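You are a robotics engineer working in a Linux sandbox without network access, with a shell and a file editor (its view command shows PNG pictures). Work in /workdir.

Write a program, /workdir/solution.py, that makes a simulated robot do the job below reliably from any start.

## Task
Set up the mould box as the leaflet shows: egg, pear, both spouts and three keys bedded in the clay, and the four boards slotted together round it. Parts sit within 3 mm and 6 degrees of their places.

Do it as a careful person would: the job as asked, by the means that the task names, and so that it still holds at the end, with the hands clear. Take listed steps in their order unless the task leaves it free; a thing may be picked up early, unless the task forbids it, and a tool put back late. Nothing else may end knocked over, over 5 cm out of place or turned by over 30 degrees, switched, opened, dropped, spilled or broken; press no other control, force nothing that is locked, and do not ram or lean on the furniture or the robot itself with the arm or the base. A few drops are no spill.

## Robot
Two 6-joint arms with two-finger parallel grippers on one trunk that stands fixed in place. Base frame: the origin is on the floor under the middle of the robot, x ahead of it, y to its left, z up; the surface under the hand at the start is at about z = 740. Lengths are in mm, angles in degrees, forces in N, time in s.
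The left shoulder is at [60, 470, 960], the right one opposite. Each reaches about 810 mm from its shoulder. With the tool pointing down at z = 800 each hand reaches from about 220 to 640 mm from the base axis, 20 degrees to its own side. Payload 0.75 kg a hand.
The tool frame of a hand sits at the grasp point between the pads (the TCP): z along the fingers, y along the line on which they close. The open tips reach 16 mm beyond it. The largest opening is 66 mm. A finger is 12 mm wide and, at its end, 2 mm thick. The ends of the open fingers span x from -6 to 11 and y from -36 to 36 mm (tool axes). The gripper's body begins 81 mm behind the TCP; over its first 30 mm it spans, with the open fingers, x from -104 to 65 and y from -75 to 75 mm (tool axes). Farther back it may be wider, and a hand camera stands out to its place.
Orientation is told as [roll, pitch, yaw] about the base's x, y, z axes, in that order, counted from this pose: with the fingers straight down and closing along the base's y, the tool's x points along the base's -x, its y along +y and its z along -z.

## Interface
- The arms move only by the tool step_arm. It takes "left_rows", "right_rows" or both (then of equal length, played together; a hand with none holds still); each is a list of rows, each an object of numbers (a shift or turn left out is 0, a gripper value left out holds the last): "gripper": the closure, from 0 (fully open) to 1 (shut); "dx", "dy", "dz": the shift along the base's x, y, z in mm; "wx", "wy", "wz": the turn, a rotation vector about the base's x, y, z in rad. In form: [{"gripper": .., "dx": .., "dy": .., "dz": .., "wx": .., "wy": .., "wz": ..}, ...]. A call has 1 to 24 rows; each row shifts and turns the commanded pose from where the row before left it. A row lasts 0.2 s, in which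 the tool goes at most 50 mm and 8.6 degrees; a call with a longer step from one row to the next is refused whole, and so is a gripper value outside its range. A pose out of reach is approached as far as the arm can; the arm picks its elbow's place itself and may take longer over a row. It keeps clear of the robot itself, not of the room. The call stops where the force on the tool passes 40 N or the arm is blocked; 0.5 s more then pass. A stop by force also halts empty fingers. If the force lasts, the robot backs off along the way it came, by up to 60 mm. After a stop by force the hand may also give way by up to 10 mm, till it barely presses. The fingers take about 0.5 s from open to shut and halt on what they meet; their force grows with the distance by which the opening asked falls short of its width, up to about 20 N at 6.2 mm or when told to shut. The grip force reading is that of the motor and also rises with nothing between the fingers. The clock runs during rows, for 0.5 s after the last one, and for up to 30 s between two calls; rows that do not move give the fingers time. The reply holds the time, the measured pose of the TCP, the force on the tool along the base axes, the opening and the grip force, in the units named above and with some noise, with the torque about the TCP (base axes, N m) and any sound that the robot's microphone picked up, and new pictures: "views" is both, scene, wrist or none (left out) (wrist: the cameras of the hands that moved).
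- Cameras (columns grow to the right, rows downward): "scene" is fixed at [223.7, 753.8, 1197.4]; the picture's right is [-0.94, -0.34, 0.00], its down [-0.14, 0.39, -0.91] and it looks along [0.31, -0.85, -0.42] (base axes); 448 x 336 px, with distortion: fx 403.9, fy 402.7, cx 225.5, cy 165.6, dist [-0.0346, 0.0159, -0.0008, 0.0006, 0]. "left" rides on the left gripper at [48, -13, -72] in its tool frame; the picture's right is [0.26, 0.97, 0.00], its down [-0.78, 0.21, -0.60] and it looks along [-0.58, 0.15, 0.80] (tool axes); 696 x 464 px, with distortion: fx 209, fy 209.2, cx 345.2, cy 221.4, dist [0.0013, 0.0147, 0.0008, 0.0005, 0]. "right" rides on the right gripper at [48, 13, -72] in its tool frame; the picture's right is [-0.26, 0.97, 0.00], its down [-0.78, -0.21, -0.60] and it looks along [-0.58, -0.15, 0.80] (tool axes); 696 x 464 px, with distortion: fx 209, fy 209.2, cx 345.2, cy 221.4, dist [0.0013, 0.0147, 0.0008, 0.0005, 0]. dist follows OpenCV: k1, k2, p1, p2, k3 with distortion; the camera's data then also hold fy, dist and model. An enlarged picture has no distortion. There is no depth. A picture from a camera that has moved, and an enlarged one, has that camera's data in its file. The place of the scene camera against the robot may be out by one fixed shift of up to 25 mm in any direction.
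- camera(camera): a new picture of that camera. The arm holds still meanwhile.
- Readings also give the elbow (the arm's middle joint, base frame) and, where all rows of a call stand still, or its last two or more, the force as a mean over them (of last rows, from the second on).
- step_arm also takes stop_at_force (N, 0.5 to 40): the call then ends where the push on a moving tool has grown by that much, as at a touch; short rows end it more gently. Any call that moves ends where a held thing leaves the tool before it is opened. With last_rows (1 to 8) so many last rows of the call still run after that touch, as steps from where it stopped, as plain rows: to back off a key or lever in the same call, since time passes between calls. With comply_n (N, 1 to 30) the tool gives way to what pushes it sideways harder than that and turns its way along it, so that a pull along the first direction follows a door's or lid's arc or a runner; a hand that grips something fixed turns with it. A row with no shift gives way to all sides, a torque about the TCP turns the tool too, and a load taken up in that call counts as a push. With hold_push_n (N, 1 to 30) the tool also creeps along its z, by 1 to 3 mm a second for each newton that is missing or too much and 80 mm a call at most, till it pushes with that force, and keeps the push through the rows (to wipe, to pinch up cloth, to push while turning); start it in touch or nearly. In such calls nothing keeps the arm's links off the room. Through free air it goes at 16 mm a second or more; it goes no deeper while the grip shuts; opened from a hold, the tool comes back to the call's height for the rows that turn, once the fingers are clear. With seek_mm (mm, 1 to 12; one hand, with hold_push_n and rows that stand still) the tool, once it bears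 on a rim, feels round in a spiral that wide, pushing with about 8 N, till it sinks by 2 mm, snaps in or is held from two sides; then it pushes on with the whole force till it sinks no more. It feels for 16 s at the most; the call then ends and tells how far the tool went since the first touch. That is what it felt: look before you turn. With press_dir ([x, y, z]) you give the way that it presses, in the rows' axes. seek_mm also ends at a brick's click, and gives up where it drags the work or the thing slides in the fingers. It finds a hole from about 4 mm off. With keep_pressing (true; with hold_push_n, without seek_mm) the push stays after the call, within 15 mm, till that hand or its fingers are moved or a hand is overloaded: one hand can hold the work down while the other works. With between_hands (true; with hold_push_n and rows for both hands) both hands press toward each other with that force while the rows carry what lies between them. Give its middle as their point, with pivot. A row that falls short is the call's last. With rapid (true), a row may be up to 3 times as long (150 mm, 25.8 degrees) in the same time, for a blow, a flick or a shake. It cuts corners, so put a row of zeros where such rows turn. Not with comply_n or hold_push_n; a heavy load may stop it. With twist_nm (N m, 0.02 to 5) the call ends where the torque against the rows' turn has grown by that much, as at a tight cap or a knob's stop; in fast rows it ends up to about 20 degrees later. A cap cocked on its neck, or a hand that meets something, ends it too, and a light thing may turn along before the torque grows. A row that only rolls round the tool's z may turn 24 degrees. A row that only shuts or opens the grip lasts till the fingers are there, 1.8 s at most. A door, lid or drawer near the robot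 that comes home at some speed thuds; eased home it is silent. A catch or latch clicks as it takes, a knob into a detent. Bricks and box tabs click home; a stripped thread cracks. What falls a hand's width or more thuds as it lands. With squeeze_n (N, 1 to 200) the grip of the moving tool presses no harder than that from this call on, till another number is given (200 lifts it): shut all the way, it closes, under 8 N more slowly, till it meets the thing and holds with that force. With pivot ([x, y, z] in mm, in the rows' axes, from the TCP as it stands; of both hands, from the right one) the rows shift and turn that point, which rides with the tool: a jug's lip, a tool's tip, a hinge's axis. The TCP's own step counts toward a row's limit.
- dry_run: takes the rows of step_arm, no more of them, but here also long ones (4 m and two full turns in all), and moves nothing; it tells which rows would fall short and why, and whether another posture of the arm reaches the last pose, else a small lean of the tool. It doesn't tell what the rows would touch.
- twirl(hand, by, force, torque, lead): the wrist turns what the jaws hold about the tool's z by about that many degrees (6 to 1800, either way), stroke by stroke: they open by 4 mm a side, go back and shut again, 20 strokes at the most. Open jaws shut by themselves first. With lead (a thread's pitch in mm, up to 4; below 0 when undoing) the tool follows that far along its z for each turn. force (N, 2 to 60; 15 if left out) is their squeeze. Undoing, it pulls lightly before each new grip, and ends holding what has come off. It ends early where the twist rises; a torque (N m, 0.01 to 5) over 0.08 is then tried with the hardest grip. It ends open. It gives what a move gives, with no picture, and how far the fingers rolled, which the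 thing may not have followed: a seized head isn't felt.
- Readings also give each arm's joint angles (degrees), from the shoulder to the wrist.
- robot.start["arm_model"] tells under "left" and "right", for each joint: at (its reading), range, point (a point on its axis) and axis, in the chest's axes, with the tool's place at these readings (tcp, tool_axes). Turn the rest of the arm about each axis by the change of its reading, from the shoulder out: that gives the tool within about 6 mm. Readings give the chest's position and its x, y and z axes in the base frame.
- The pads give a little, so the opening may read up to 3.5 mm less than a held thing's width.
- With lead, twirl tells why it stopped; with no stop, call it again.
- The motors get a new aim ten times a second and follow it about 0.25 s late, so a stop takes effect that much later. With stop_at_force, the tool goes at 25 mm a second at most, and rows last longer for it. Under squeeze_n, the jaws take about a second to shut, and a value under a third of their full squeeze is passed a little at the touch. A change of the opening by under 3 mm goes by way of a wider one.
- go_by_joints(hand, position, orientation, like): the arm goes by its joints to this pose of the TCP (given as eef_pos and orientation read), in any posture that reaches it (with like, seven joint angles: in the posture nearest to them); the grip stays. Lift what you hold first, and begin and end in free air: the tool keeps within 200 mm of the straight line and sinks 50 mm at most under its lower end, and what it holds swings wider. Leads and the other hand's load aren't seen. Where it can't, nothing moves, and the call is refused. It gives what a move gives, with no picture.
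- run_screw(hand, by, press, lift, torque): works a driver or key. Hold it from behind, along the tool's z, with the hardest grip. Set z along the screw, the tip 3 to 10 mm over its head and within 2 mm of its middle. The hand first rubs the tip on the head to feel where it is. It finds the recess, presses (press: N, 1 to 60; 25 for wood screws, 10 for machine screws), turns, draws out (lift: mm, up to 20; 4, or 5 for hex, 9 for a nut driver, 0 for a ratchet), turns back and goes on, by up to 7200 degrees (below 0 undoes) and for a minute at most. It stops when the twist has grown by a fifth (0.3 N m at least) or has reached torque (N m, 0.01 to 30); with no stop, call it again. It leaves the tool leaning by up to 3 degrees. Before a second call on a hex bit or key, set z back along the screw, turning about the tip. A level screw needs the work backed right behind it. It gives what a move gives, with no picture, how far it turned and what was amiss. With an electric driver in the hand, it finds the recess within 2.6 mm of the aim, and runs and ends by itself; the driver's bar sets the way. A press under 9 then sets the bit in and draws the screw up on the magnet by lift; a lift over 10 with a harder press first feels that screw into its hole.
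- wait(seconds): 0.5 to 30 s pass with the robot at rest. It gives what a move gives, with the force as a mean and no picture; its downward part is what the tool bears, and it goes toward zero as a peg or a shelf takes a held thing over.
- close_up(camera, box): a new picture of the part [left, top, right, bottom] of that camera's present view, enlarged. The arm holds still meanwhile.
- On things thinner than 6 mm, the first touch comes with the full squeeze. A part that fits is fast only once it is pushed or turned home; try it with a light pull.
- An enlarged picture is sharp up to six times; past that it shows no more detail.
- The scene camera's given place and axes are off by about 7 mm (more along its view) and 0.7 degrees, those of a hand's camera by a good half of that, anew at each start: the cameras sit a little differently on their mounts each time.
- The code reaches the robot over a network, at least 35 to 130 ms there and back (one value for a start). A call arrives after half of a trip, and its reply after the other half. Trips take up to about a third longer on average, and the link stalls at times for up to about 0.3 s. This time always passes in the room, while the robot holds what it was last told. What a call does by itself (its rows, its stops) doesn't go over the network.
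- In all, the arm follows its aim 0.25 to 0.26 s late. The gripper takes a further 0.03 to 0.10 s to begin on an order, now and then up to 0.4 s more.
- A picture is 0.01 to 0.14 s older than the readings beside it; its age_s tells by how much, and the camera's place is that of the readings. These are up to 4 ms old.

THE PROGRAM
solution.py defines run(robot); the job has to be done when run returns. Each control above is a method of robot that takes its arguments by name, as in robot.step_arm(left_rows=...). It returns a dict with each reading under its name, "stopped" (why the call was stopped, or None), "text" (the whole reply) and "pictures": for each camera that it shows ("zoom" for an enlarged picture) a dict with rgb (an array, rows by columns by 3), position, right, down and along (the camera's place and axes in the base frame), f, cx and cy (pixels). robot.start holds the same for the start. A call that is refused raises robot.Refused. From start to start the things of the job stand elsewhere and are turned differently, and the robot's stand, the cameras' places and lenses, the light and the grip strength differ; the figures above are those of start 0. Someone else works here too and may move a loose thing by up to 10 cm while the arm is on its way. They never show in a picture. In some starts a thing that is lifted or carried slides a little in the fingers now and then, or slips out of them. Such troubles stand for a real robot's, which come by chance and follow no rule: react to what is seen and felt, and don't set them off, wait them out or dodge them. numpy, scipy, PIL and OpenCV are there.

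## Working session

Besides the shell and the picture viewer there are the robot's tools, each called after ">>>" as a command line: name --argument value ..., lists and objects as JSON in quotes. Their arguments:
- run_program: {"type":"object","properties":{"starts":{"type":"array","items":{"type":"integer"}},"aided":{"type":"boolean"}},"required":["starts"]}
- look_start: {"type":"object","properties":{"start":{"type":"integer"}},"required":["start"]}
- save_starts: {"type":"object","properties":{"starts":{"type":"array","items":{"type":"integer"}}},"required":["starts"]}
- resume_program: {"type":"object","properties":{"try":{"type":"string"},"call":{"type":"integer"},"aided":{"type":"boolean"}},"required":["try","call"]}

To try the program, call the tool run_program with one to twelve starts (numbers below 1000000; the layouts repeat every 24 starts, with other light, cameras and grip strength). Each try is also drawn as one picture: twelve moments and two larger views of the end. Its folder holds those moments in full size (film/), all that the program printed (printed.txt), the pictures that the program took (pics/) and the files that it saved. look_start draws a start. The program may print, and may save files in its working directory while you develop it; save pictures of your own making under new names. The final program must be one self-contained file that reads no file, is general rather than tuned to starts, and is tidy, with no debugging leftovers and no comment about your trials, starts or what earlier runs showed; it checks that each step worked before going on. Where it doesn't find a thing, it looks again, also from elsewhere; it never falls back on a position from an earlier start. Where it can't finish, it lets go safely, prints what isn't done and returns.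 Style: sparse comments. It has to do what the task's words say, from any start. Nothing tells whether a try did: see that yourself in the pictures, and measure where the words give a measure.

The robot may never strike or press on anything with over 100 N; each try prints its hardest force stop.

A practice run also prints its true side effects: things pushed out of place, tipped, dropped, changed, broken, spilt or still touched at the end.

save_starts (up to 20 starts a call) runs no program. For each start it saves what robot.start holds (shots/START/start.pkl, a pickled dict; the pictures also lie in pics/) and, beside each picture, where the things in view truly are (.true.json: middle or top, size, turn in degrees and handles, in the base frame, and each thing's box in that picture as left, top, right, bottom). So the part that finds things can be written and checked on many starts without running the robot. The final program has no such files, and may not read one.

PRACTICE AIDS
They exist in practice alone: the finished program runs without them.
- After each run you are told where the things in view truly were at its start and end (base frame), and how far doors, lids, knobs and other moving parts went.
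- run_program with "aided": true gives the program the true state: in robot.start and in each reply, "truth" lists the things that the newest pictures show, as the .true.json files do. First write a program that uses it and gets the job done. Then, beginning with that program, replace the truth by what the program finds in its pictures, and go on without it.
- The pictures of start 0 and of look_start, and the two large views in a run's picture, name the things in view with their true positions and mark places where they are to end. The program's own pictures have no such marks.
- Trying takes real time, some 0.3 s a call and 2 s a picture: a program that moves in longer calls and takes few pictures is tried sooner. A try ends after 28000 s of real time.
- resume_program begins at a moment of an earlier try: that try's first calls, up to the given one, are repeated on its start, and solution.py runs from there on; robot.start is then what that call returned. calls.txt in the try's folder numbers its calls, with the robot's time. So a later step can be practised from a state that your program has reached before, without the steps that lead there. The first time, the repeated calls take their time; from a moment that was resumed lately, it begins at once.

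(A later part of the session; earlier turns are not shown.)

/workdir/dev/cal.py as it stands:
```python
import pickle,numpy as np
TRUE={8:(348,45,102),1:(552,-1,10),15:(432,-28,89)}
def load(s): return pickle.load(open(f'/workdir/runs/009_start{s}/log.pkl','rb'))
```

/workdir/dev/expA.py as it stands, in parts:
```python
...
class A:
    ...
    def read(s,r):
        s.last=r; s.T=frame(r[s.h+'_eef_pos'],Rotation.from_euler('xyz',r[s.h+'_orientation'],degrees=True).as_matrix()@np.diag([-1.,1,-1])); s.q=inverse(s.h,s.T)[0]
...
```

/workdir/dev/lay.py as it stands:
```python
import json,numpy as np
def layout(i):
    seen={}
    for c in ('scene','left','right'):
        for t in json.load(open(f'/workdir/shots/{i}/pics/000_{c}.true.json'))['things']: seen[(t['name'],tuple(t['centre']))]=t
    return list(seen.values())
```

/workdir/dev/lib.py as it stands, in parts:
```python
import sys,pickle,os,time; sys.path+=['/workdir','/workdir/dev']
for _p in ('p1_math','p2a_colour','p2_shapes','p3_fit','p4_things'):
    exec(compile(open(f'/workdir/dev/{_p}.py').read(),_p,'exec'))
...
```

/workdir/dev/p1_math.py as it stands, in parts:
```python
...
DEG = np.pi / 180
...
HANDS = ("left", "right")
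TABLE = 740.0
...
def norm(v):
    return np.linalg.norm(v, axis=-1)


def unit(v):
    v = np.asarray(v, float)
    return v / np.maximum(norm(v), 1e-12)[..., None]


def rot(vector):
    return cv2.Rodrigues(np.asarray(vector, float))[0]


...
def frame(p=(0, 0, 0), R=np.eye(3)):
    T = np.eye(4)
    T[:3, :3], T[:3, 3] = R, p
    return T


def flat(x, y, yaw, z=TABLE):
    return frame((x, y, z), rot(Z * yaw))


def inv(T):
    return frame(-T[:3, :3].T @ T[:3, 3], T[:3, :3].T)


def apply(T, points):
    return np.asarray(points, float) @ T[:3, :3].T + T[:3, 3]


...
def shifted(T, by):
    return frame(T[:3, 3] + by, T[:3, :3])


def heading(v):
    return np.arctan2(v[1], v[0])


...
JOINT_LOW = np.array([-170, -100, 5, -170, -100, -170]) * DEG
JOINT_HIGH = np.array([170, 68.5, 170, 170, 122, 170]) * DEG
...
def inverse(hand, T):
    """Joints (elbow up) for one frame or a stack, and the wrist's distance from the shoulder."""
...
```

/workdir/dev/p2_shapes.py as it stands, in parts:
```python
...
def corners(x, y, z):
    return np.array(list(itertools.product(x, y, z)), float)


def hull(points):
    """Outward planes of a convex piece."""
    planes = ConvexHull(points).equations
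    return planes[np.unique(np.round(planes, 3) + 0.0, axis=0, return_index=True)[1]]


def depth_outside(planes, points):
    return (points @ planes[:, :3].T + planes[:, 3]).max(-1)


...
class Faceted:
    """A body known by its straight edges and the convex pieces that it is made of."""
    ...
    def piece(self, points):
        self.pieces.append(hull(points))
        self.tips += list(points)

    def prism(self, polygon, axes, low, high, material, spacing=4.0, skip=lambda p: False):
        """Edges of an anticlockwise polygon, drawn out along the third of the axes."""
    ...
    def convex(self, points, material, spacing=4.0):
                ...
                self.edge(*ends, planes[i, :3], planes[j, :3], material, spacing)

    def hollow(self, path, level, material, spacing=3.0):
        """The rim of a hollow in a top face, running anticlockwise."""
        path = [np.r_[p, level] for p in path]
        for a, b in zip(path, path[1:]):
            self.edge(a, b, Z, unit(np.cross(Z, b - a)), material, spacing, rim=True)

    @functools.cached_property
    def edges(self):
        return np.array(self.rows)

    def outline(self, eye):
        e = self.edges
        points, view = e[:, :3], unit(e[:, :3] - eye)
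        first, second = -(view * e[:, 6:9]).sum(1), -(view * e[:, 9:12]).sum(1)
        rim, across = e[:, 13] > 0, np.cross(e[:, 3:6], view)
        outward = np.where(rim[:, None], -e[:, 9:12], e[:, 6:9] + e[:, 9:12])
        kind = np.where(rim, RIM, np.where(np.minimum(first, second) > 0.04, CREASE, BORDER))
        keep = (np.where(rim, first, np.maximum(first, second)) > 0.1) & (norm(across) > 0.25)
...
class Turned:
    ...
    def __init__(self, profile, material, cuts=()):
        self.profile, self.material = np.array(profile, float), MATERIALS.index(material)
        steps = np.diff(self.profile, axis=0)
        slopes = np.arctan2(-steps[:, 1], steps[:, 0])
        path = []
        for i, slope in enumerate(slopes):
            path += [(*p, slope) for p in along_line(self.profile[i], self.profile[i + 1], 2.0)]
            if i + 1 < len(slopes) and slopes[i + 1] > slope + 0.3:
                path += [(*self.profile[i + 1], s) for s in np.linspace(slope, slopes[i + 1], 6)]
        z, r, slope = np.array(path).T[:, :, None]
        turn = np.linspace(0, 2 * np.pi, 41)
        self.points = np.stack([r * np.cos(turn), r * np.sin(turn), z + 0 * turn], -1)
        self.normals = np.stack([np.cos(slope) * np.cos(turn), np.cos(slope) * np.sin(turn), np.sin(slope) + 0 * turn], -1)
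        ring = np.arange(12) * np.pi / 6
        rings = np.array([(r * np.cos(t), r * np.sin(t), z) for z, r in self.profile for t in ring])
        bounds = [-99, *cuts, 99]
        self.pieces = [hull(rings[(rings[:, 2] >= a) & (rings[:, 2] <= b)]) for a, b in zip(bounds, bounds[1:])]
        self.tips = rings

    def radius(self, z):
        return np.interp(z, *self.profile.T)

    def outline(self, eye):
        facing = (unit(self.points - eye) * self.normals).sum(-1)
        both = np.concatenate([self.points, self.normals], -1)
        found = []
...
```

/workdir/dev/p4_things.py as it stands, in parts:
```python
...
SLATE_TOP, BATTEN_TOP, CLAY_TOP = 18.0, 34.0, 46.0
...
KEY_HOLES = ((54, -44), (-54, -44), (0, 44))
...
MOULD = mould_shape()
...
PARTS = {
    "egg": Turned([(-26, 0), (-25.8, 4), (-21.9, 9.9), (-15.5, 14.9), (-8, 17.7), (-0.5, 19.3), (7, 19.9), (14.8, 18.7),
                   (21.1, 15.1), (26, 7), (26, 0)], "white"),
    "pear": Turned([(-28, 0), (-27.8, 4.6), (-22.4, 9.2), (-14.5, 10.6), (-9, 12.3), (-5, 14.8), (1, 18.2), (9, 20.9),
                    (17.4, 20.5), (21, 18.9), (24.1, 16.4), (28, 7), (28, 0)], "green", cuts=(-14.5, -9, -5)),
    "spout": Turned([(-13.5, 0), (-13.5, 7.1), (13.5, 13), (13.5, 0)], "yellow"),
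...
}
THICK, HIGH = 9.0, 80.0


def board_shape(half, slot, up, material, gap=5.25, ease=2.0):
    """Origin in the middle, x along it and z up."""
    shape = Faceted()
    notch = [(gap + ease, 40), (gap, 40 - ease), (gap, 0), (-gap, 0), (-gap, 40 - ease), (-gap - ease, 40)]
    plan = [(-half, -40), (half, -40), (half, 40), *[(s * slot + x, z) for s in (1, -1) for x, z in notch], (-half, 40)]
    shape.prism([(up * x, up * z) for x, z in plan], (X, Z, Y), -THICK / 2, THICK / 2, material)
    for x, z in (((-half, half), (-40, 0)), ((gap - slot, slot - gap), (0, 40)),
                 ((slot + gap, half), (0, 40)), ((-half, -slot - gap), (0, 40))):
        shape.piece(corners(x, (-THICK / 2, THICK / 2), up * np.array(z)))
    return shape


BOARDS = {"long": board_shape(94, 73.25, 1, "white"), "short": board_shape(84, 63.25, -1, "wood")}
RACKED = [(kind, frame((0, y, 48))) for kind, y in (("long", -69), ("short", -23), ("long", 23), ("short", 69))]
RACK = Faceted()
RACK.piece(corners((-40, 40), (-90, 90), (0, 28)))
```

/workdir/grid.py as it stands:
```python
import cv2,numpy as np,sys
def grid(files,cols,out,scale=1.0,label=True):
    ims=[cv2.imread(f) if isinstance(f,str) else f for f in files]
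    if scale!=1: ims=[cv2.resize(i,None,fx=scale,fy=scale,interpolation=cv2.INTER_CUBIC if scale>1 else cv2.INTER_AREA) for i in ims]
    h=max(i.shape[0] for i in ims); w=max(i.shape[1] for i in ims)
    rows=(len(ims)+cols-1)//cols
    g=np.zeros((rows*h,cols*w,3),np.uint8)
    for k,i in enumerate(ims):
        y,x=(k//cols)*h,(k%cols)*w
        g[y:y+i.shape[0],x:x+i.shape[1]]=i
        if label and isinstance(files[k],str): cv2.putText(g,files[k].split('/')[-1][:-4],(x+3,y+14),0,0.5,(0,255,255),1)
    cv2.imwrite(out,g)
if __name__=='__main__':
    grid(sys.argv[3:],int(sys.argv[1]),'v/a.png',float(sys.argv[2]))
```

View /workdir/v/a.png

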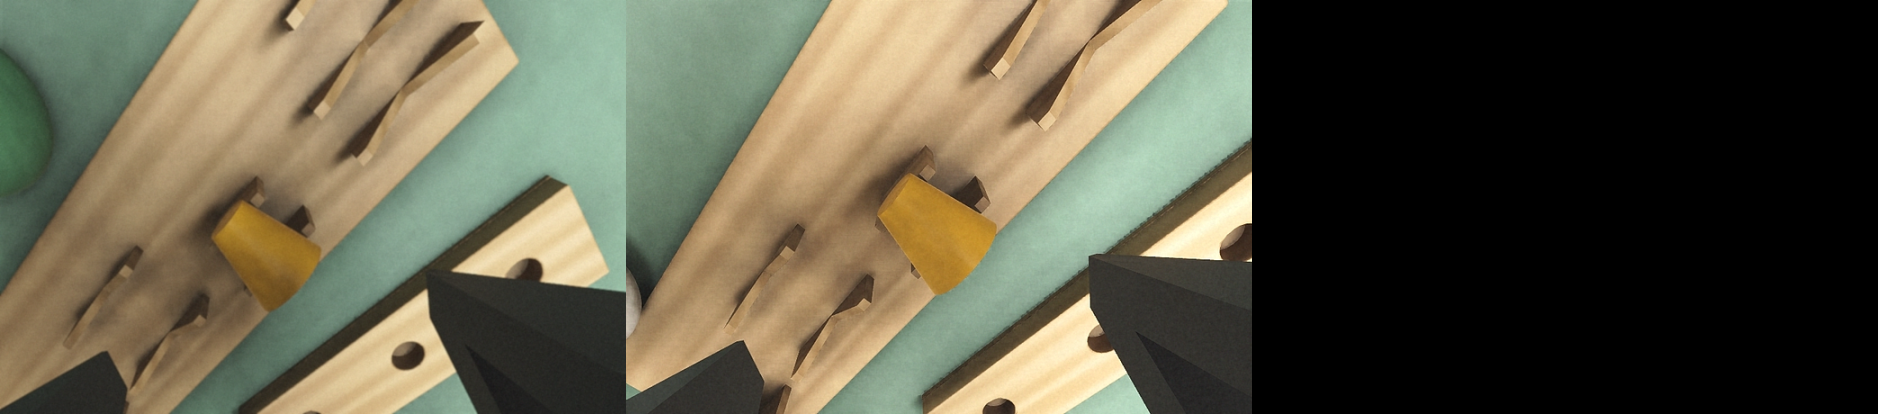

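```bash
cd /workdir; python3 - <<'E'
import re
s=open('dev/p2_shapes.py').read()
s=s.replace('''    return (points @ planes[:, :3].T + planes[:, 3]).max(-1)''','''    return (points @ planes[:, :-1].T + planes[:, -1]).max(-1)''')
s=s.replace('''    @functools.cached_property
    def edges(self):
        return np.array(self.rows)
''','''    def include(self, other, pose):
        R = pose[:3, :3]
        for row in other.rows:
            self.rows.append(np.r_[apply(pose, row[:3]), (row[3:12].reshape(3, 3) @ R.T).ravel(), row[12:]])
        self.pieces += [np.c_[p[:, :3] @ R.T, p[:, 3] - p[:, :3] @ R.T @ pose[:3, 3]] for p in other.pieces]
        self.tips += list(apply(pose, other.tips))
        return self

    @functools.cached_property
    def edges(self):
        return np.array(self.rows)

    @functools.cached_property
    def size(self):
        return norm(np.array(self.tips)).max()

    def distance(self, points):
        return np.min([depth_outside(planes, points) for planes in self.pieces], 0)
''')
s=s.replace('''        self.tips = rings
''','''        self.tips, self.size = rings, norm(rings).max()
        self.section = hull(np.r_[self.profile, self.profile * [1, -1]])
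''')
s=s.replace('''        return np.interp(z, *self.profile.T)
''','''        return np.interp(z, *self.profile.T)

    def distance(self, points):
        return depth_outside(self.section, np.stack([points[..., 2], norm(points[..., :2])], -1))
''')
open('dev/p2_shapes.py','w').write(s)

s=open('dev/p4_things.py').read()
i=s.index('THICK, HIGH')
s=s[:i]+'''THICK, HIGH = 9.0, 80.0
LONG_AT, SHORT_AT, SLOT = 63.25, 73.25, 5.5


def board_shape(half, slot, up, material):
    """Origin in the middle, x along it and z up."""
    shape = Faceted()
    notch = [(SLOT + 1.5, 40), (SLOT, 37), (SLOT, -0.5), (-SLOT, -0.5), (-SLOT, 37), (-SLOT - 1.5, 40)]
    plan = [(-half, -40), (half, -40), (half, 40), *[(s * slot + x, z) for s in (1, -1) for x, z in notch], (-half, 40)]
    shape.prism([(up * x, up * z) for x, z in plan], (X, Z, Y), -THICK / 2, THICK / 2, material)
    for x, z in (((-half, half), (-40, -0.5)), ((SLOT - slot, slot - SLOT), (-0.5, 40)),
                 ((slot + SLOT, half), (-0.5, 40)), ((-half, -slot - SLOT), (-0.5, 40))):
        shape.piece(corners(x, (-THICK / 2, THICK / 2), up * np.array(z)))
    return shape


def solid(x, y, z):
    shape = Faceted()
    shape.piece(corners(x, y, z))
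    return shape


BOARDS = {"long": board_shape(94, SHORT_AT, 1, "white"), "short": board_shape(84, LONG_AT, -1, "wood")}
RACKED = [(kind, frame((0, y, 48))) for kind, y in (("long", -69), ("short", -23), ("long", 23), ("short", 69))]
RACK = solid((-40, 40), (-90, 90), (0, 28))
SHAPES = {"mould": MOULD, "rack": RACK, **PARTS, **BOARDS}
PLATFORM = (solid((-400, 175), (-700, 700), (0, 890)), np.eye(4))

LYING, ACROSS = rot(-X * np.pi / 2), rot(Z * np.pi / 2)
# The leaflet's order, in the mould's frame.
PLACES = [("egg", frame((-30, 3, CLAY_TOP), LYING)), ("pear", frame((30, 1, CLAY_TOP), LYING)),
          *[("spout", frame((x, 44, CLAY_TOP), LYING)) for x in (-30, 30)],
          *[("key", frame((x, y, CLAY_TOP + 3))) for x, y in KEY_HOLES],
          *[("long", frame((0, y, SLATE_TOP + HIGH / 2))) for y in (LONG_AT, -LONG_AT)],
          *[("short", frame((x, 0, SLATE_TOP + HIGH / 2), ACROSS)) for x in (SHORT_AT, -SHORT_AT)]]
# How a thing rests on a flat top: the height of its middle, and its axis' rise.
RESTS = {"egg": [(19, 17 * DEG)], "pear": [(17, 20 * DEG)], "spout": [(9.8, 12 * DEG)],
         "key": [(13, 90 * DEG), (9.5, 0)], "long": [(40, 90 * DEG)], "short": [(40, 90 * DEG)]}


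def resting(point, toward, rise):
    return frame(point, rot(Z * toward) @ rot(Y * (np.pi / 2 - rise)))


class Thing:
    def __init__(self, kind, pose):
        self.kind, self.pose, self.place = kind, pose, None

    @property
    def shape(self):
        return SHAPES[self.kind]

    @property
    def body(self):
        return self.shape, self.pose


# ----------------------------------------------------------------- the gripper

OPEN, TIP, PAD_X = 66.0, 16.0, 4.5
# A finger's sections: z, x from and to, and its inner and outer y beyond half the opening.
FINGER = np.array([(TIP, -0.5, 9.5, 0, 1.5), (-14, -11.2, 15.2, 2.9, 15.2), (-40, -28, 28, 3, 28), (-68, -28, 28, 3, 28)])
HOUSING = (((-25, 25), (-75, 75), (-92, -68)), ((-116, -60), (-30, 30), (-130, -88)),
           ((40, 65), (-34, 34), (-84, -62)), ((-45, 45), (-45, 45), (-200, -92)))
LENS = np.array([48.0, 0, -72])


def finger_section(z, gap, side):
    x0, x1, inner, outer = (np.interp(-z, -FINGER[:, 0], column) for column in FINGER.T[1:])
    return corners((x0, x1), side * (gap / 2 + np.array([inner, outer])), [z])


@functools.cache
def fingers(gap):
    """The fingers as a camera sees them; only their ends' edges are known well."""
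    shape = Faceted()
    for side in (-1, 1):
        sections = [finger_section(z, gap, side) for z in FINGER[:, 0]]
        shape.convex(np.concatenate(sections[:2]), "black", 1.9)
        shape.piece(np.concatenate(sections[1:]))
    shape.rows = [row for row in shape.rows if row[2] > FINGER[1, 0] + 0.1]
    return shape


def with_margin(points, margin):
    return np.c_[points, np.broadcast_to(margin, len(points))]


@functools.cache
def finger_points(gap):
    sections = [finger_section(z, gap, side) for z in (16, 11, 5, -2, -10, -20, -30, -42) for side in (-1, 1)]
    points = np.concatenate([np.r_[s, (s[:2] + s[2:]) / 2] for s in sections])
    return with_margin(points, 0.06 * (TIP - points[:, 2]))


def housing_points():
    points = []
    for box in HOUSING:
        grid = corners(*(np.linspace(a, b, int(np.ceil((b - a) / 24)) + 1) for a, b in box))
        points.append(grid[(np.isclose(grid, [a for a, _ in box]) | np.isclose(grid, [b for _, b in box])).sum(1) >= 2])
    return with_margin(np.concatenate(points), 8.0)


HOUSING_POINTS = housing_points()
'''
open('dev/p4_things.py','w').write(s)
E
cat > dev/p5_plan.py <<'E'


# ------------------------------------------------------------------- planning

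LONGEST = 598.0
# Where a thing is pinched: the place on its axis, its width there, and how far the tips reach past it.
PINCH = {"egg": (5.0, 40, 5.0), "pear": (12.0, 42, 5.0), "spout": (1.0, 22, 3.0), "key": (0.5, 19, 2.5),
         "long": (40.0, THICK, 20.0), "short": (40.0, THICK, 20.0)}
# How far a thing goes straight down into its place.
STROKE = {"egg": 20, "pear": 20, "spout": 15, "key": 20, "long": 45, "short": 85}


def beyond(value, start, scale):
    return (np.maximum(value - start, 0) / scale)**2


def lifted(frames, height):
    frames = np.array(frames)
    frames[..., 2, 3] += height
    return frames


def strain(hand, frames):
    """How awkward these tool frames are for the arm; infinite where it can't take them."""
    q, span = inverse(hand, frames)
    room = np.minimum(q - JOINT_LOW, JOINT_HIGH - q).min(-1)
    cost = (beyond(span, 550, 25) + beyond(-q[..., 4], -35 * DEG, 12 * DEG) + beyond(q[..., 4], 100 * DEG, 8 * DEG)
            + beyond(abs(q[..., 3]), 60 * DEG, 30 * DEG) + beyond(-room, -12 * DEG, 7 * DEG))
    return np.where((span < LONGEST) & (room > 0) & (q[..., 4] > 15 * DEG) & (abs(q[..., 3]) < 115 * DEG), cost, np.inf)


def clearance(frames, points, bodies, floor=TABLE):
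    """For each frame, the least room between its points (with their margins) and the bodies."""
    room = np.zeros(len(frames))
    for i in range(0, len(frames), 200):
        part = frames[i:i + 200]
        placed = points[:, :3] @ part[:, :3, :3].transpose(0, 2, 1) + part[:, None, :3, 3]
        found = placed[..., 2] - floor
        for shape, pose in bodies:
            box = apply(pose, shape.tips)
            near = ((placed > box.min(0) - 35) & (placed < box.max(0) + 35)).all(-1)
            if near.any():
                found[near] = np.minimum(found[near], shape.distance(apply(inv(pose), placed[near])))
        room[i:i + 200] = (found - points[:, 3]).min(1)
    return room


def pinch(point, depth, pitch, flip):
    """The tool at a point of a thing, closing along its y and tipped by pitch from its -z."""
    return frame(point, rot(Y * pitch) @ rot(Z * flip) @ np.diag([-1.0, 1, -1])) @ frame((-PAD_X, 0, depth - TIP))


@functools.cache
def grasps(kind):
    """The ways to hold a thing, as tool frames in its own, and what speaks against each."""
    z, _, depth = PINCH[kind]
    if kind in BOARDS:
        ways = [((x, 0, z - depth), 0, pitch, beyond(abs(x), 0, 22))
                for x in range(-48, 49, 12) for pitch in np.arange(-56, 57, 7)]
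    elif kind == "key":
        ways = [((0, 0, z), depth, pitch, 0) for pitch in np.arange(0, 106, 5)]
    else:
        ways = [((0, 0, z), depth, pitch, 0) for pitch in np.arange(20, 161, 7)]
    frames = np.array([pinch(point, reach, pitch * DEG, flip) for point, reach, pitch, _ in ways for flip in (0, np.pi)])
    costs = np.repeat([way[3] for way in ways], 2)
    free = clearance(frames, HOUSING_POINTS, [(SHAPES[kind], np.eye(4))], -999) > 0
    return frames[free], costs[free]


@functools.cache
def turns(kind, step=8):
    """The turns that leave a thing as it was."""
    return np.array([frame(R=rot(Z * a * DEG)) for a in range(0, 360, 180 if kind in BOARDS else step)])


def rate(hand, kind, frames, bodies, placing):
    """The cost of taking or leaving a thing with the tool at these frames, and how much higher to let it go."""
    shape, frames = frames.shape[:-2], frames.reshape(-1, 4, 4)
    lean = np.arccos(np.clip(-frames[:, 2, 2], -1, 1))
    sight = np.arcsin(frames[:, 2, :3] @ unit(LENS - [PAD_X, 0, 10]))
    cost = beyond(lean, 0, 35 * DEG) + beyond(lean, 42 * DEG, 8 * DEG) + beyond(-sight, -50 * DEG, 18 * DEG if placing else 35 * DEG)
    cost[lean > 62 * DEG] = np.inf
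    live = np.isfinite(cost)
    stroke = STROKE[kind] if placing else 30
    cost[live] += np.maximum(strain(hand, frames[live]), strain(hand, lifted(frames[live], stroke)))
    live, width = np.isfinite(cost), PINCH[kind][1]
    room = clearance(frames[live], HOUSING_POINTS, bodies)
    cost[live] += np.where(room > -3, beyond(-room, -8, 6), np.inf)
    live, raised = np.flatnonzero(np.isfinite(cost)), np.zeros(len(cost))
    points = np.r_[finger_points(width), finger_points(width + (6 if placing else 14))]
    best = np.full(len(live), np.inf)
    for height in range(0, 15, 2) if placing and kind in ("egg", "pear", "spout") else (0, 2, 4) if placing else (0,):
        still = np.flatnonzero(best > (height / 6)**2)
        room = clearance(lifted(frames[live[still]], height), points, bodies)
        here = (height / 6)**2 + np.where(room > -1, beyond(-room, -2, 1.5) if placing else beyond(-room, -5, 2.5), np.inf)
        raised[live[still[here < best[still]]]] = height
        best[still] = np.minimum(best[still], here)
    cost[live] += best
    return cost.reshape(shape), raised.reshape(shape)


def rate_grasps(hand, kind, pose, bodies, placing):
    """For each grasp of a thing at this pose, its least cost and the tool's frame for that."""
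    frames = pose @ turns(kind)[None] @ grasps(kind)[0][:, None]
    cost = rate(hand, kind, frames, bodies, placing)[0]
    return cost.min(1) + grasps(kind)[1] / 2, frames[np.arange(len(frames)), cost.argmin(1)]
E
sed -i "s/'p4_things')/'p4_things','p5_plan')/" dev/lib.py
cat > dev/t_plan.py <<'E'
from lib import *
from lay import layout
NAME={'mould board':'mould','clay egg':'egg','clay pear':'pear','pouring spout':'spout','mould key':'key','long board':'long','short board':'short','board rack':'rack'}
def things(i):
    out=[]
    for t in layout(i):
        k=NAME.get(t['name']); c=t['centre']; a=t['yaw']*DEG
        if k in('mould','rack'): out.append(Thing(k,flat(*c[:2],a)))
        elif k in BOARDS: out.append(Thing(k,frame(c,rot(Z*a))))
        elif k=='key': out.append(Thing(k,resting(c,a+np.pi/2,0 if t['tilt']>45 else np.pi/2)))
        elif k: out.append(Thing(k,resting(c,a+np.pi/2,0 if k=='spout' else RESTS[k][0][1])))
    return out
if __name__=='__main__':
  for i in range(24):
    t0=time.time(); W=things(i); M=next(t for t in W if t.kind=='mould'); o=[]
    for kind,P in PLACES:
        goal=M.pose@P; best=None; pl={h:rate_grasps(h,kind,goal,[t.body for t in W if t.place is not None or t.kind!=kind]+[PLATFORM],True)[0] for h in HANDS}
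        for t in W:
            if t.kind==kind and t.place is None:
                pk={h:rate_grasps(h,kind,t.pose,[u.body for u in W if u is not t]+[PLATFORM],False)[0] for h in HANDS}
                c=min((pk[h]+pl[h]).min() for h in HANDS); key=(c,min(p.min() for p in pk.values()))
                if best is None or key<best[0]: best=(key,t)
        if best is None: o.append('    --     '); continue
        f=lambda v:'%2.0f'%min(v,99) if np.isfinite(v) else ' X'
        o.append('%s[%s,%s]'%(f(best[0][0]),f(best[0][1]),f(min(p.min() for p in pl.values())))); best[1].pose=goal; best[1].place=1
    print('%2d'%i,' '.join(o),'%.0fs'%(time.time()-t0),flush=True)
E
cd /workdir; OMP_NUM_THREADS=1 python3 dev/t_plan.py
```

```text
 0 11[ 0, 4]  X[ 2, 4]  7[ 0, 3]  4[ 0, 3]  0[ 0, 0]  2[ 0, 0]  7[ 3, 2]  8[ 0, 3]  1[ 0, 0]  X[ 0, 0]  1[ 0, 0] 3s
 1 12[ 0, 4]  X[ 0, 7]  6[ 0, 3] 18[ 0, 3]  4[ 0, 2]  1[ 0, 0]  6[ 1, 1]  2[ 0, 1] 16[ 0, 1]  X[ 0, X]  2[ 0, 1] 2s
 2 12[ 7, 2]  9[ 0, 3]  3[ 0, 1]  6[ 0, 1]  2[ 0, 1]  0[ 0, 0]  2[ 1, 0]  0[ 0, 0]  X[ 5, 0]  2[ 0, 1]  X[ X, 0] 3s
 3 29[ 0, 4] 10[ 0, 5] 13[ 0, 3]  6[ 0, 5]  0[ 0, 0]  3[ 0, 0]  5[ 0, 3]  X[ 0, 6]  1[ 0, 0]  X[ 0, 1]  1[ 0, 0] 2s
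 4  2[ 0, 2]  4[ 0, 4]  1[ 0, 1]  2[ 0, 2]  3[ 0, 2]  0[ 0, 0]  0[ 0, 0]  3[ 0, 0]  X[ 0, 2]  3[ 0, 2]  X[ 2, 0] 3s
 5 11[ 0, 4]  6[ 0, 4]  8[ 0, 3]  5[ 0, 4]  0[ 0, 0]  2[ 1, 0] 12[ 0, 2] 13[ 0, 7]  1[ 0, 0]  X[ 0, 1]  1[ 0, 1] 2s
 6  X[ 0,16]  8[ 0, 7]  8[ 0, 7]  5[ 0, 3]  5[ 0, 0]  X[ 0, 2]  3[ 0, 2] 10[ 0, 2]  1[ 0, 1]  2[ 0, 1]  X[ 2, X] 2s
 7  2[ 0, 2]  2[ 0, 2]  2[ 0, 1]  1[ 0, 1]  1[ 0, 0]  3[ 1, 0] 17[ 3, 0]  4[ 0, 1]  3[ 0, 0] 10[ 0, 0]  4[ 0, 1] 3s
 8  2[ 0, 2]  4[ 0, 2]  1[ 0, 1]  2[ 0, 1]  2[ 0, 0]  3[ 1, 0]  3[ 1, 0]  0[ 0, 0]  X[ X, 0]  2[ 1, 0]  X[ X, 0] 3s
 9 12[ 0, 4]  7[ 0, 4]  9[ 0, 4]  5[ 0, 4]  0[ 0, 0]  2[ 0, 0] 12[ 0, 2]  X[ 0, 4]  1[ 0, 1]  X[ 0, 1]  2[ 1, 1] 2s
10  X[ 0, 2]  6[ 0, 4]  X[ 0, 2]  8[ 0, 3]  1[ 0, 0]  6[ 3, 0] 10[ 3, 1]  5[ 0, 3]  0[ 0, 0]  3[ 0, 2]  0[ 0, 0] 2s
11 18[ 0, 3]  9[ 0, 5] 12[ 0, 3]  6[ 0, 5]  0[ 0, 0]  3[ 1, 0]  4[ 1, 2] 21[ 0, 5]  1[ 0, 0]  7[ 0, 1]  1[ 1, 0] 3s
12  2[ 0, 2]  3[ 0, 2]  1[ 0, 1]  2[ 0, 1]  0[ 0, 0]  0[ 0, 0]  4[ 2, 0]  0[ 0, 0]  5[ 1, 0]  2[ 0, 0]  X[ X, 0] 5s
13 12[ 0, 7] 11[ 0, 4]  9[ 0, 8]  6[ 0, 4]  0[ 0, 0]  2[ 0, 1]  4[ 0, 3]  X[ 0, X] 10[ 0, 1]  X[ 0, 1]  6[ 0, 5] 2s
14  3[ 0, 3]  4[ 0, 3]  1[ 0, 1]  2[ 0, 2]  3[ 0, 2]  2[ 0, 1]  1[ 0, 0]  3[ 0, 0] 11[ 0, 6]  5[ 0, 2] 11[ 0, 0] 2s
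15  2[ 0, 2]  4[ 1, 2]  1[ 0, 1]  1[ 0, 1]  2[ 0, 0]  0[ 0, 0]  2[ 1, 0]  0[ 0, 0]  4[ 0, 1]  0[ 0, 0]  X[ 0, 0] 3s
16 17[ 0, 3] 11[ 0, 6]  4[ 0, 2]  8[ 0, 3]  2[ 0, 1]  0[ 0, 0]  4[ 0, 1]  1[ 0, 0]  9[ 0, 0]  X[ 0, X]  X[ X, 0] 2s
17 17[ 0, 8]  X[ 0, 4] 13[ 0,11]  8[ 0, 6]  1[ 0, 0]  3[ 0, 2]  7[ 0, 6]  X[ 0, X] 13[ 0, 1]  X[ 0, 1]  X[ 0, X] 2s
18  4[ 0, 2]  2[ 0, 2]  2[ 0, 1]  1[ 0, 1]  1[ 0, 0]  3[ 1, 0]  8[ 6, 0]  1[ 0, 0]  X[ X, 0]  X[ X, 0]  X[ X, 0] 3s
19  7[ 0, 4] 10[ 0, 6]  4[ 0, 3]  8[ 0, 6]  2[ 0, 1]  0[ 0, 0]  4[ 0, 2]  4[ 0, 2]  X[ 0, 0]  X[ 0, 8]  X[ 4, 0] 2s
20  X[ 9, 5] 13[ 0, 3] 13[ 0, 5]  7[ 0, 3]  0[ 0, 0]  1[ 0, 1] 10[ 5, 1]  9[ 0, 2]  0[ 0, 0]  1[ 0, 0]  7[ 0, 6] 2s
21  7[ 0, 7]  4[ 0, 3]  4[ 0, 4]  2[ 0, 2]  0[ 0, 0]  9[ 0, 1]  1[ 0, 1] 16[ 0, 1]  1[ 0, 0]  1[ 0, 0]  X[ 0, X] 3s
22  7[ 2, 5]  3[ 0, 3]  4[ 0, 3]  2[ 0, 1]  1[ 0, 1]  4[ 0, 3]  1[ 0, 1] 12[ 0, 1]  2[ 0, 1]  3[ 0, 1]  X[ 0, X] 2s
23  3[ 0, 2]  9[ 1, 2]  2[ 0, 1]  3[ 0, 1]  0[ 0, 0]  1[ 0, 0]  2[ 1, 0]  0[ 0, 0]  1[ 0, 0]  3[ 0, 0]  X[ X, 0] 3s
```

```bash
cd /workdir; cat > /tmp/a.py <<'E'
import sys; sys.path+=['/workdir/dev']
from t_plan import *
def costs(M):
    B=[(MOULD,M)]; o=[]
    for kind,P in PLACES:
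        o.append(min(rate_grasps(h,kind,M@P,B,True)[0].min() for h in HANDS)); B.append((SHAPES[kind],M@P))
    return np.array(o)
for i in (1,3,5,6,9,11,13,14,16,17,19,20,21,22):
    M=next(t for t in things(i) if t.kind=='mould').pose
    print(i,M[:2,3],round(heading(M[:3,0])/DEG),'|',' | '.join('%4.1f %4.1f'%(c[:7].max(),c[7:].max()) for c in (costs(shifted(M,[-d,0,0])) for d in (0,42,80,120))),flush=True)
E
OMP_NUM_THREADS=1 python3 /tmp/a.py
```

```text
1 [552.  -1.] 10 |  6.9  inf |  4.2  5.3 |  3.4  2.1 |  2.6  1.0
3 [523.  16.] -95 |  5.2  6.2 |  3.7  2.4 |  2.8  1.2 |  2.0  0.7
5 [513.   1.] -89 |  3.9  5.7 |  3.2  2.0 |  2.4  1.1 |  1.9  0.5
6 [570.  29.] 177 | 13.7  inf |  7.1  inf |  4.1  7.1 |  3.0  2.1
9 [520.  -3.] -96 |  4.0  4.1 |  3.3  1.7 |  2.5  0.9 |  1.9  0.4
11 [514.  20.] -96 |  5.0  4.8 |  3.7  1.9 |  2.7  1.1 |  2.0  0.6
13 [575. -58.] -92 |  8.1  inf |  4.8  4.0 |  3.5  1.6 |  2.5  0.7
14 [532. -53.] 102 |  3.5  6.4 |  2.8  2.9 |  2.2  1.6 |  1.9  0.7
16 [503.   4.] -4 |  5.8  inf |  3.8  2.8 |  3.0  1.1 |  2.1  0.6
17 [597. -57.] -88 | 10.8  inf |  5.9  inf |  3.9  3.8 |  3.0  1.4
19 [557. -56.] -12 |  6.2  8.0 |  3.8  2.2 |  3.0  0.9 |  2.3  0.4
20 [551.  72.] -170 |  5.1  5.6 |  3.2  1.8 |  2.3  0.9 |  1.9  0.6
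21 [512.   6.] -176 |  5.3  inf |  3.7  2.9 |  2.9  1.2 |  2.3  0.6
22 [541. -27.] 174 |  5.2  inf |  3.6  3.6 |  2.7  1.4 |  2.0  0.7
```

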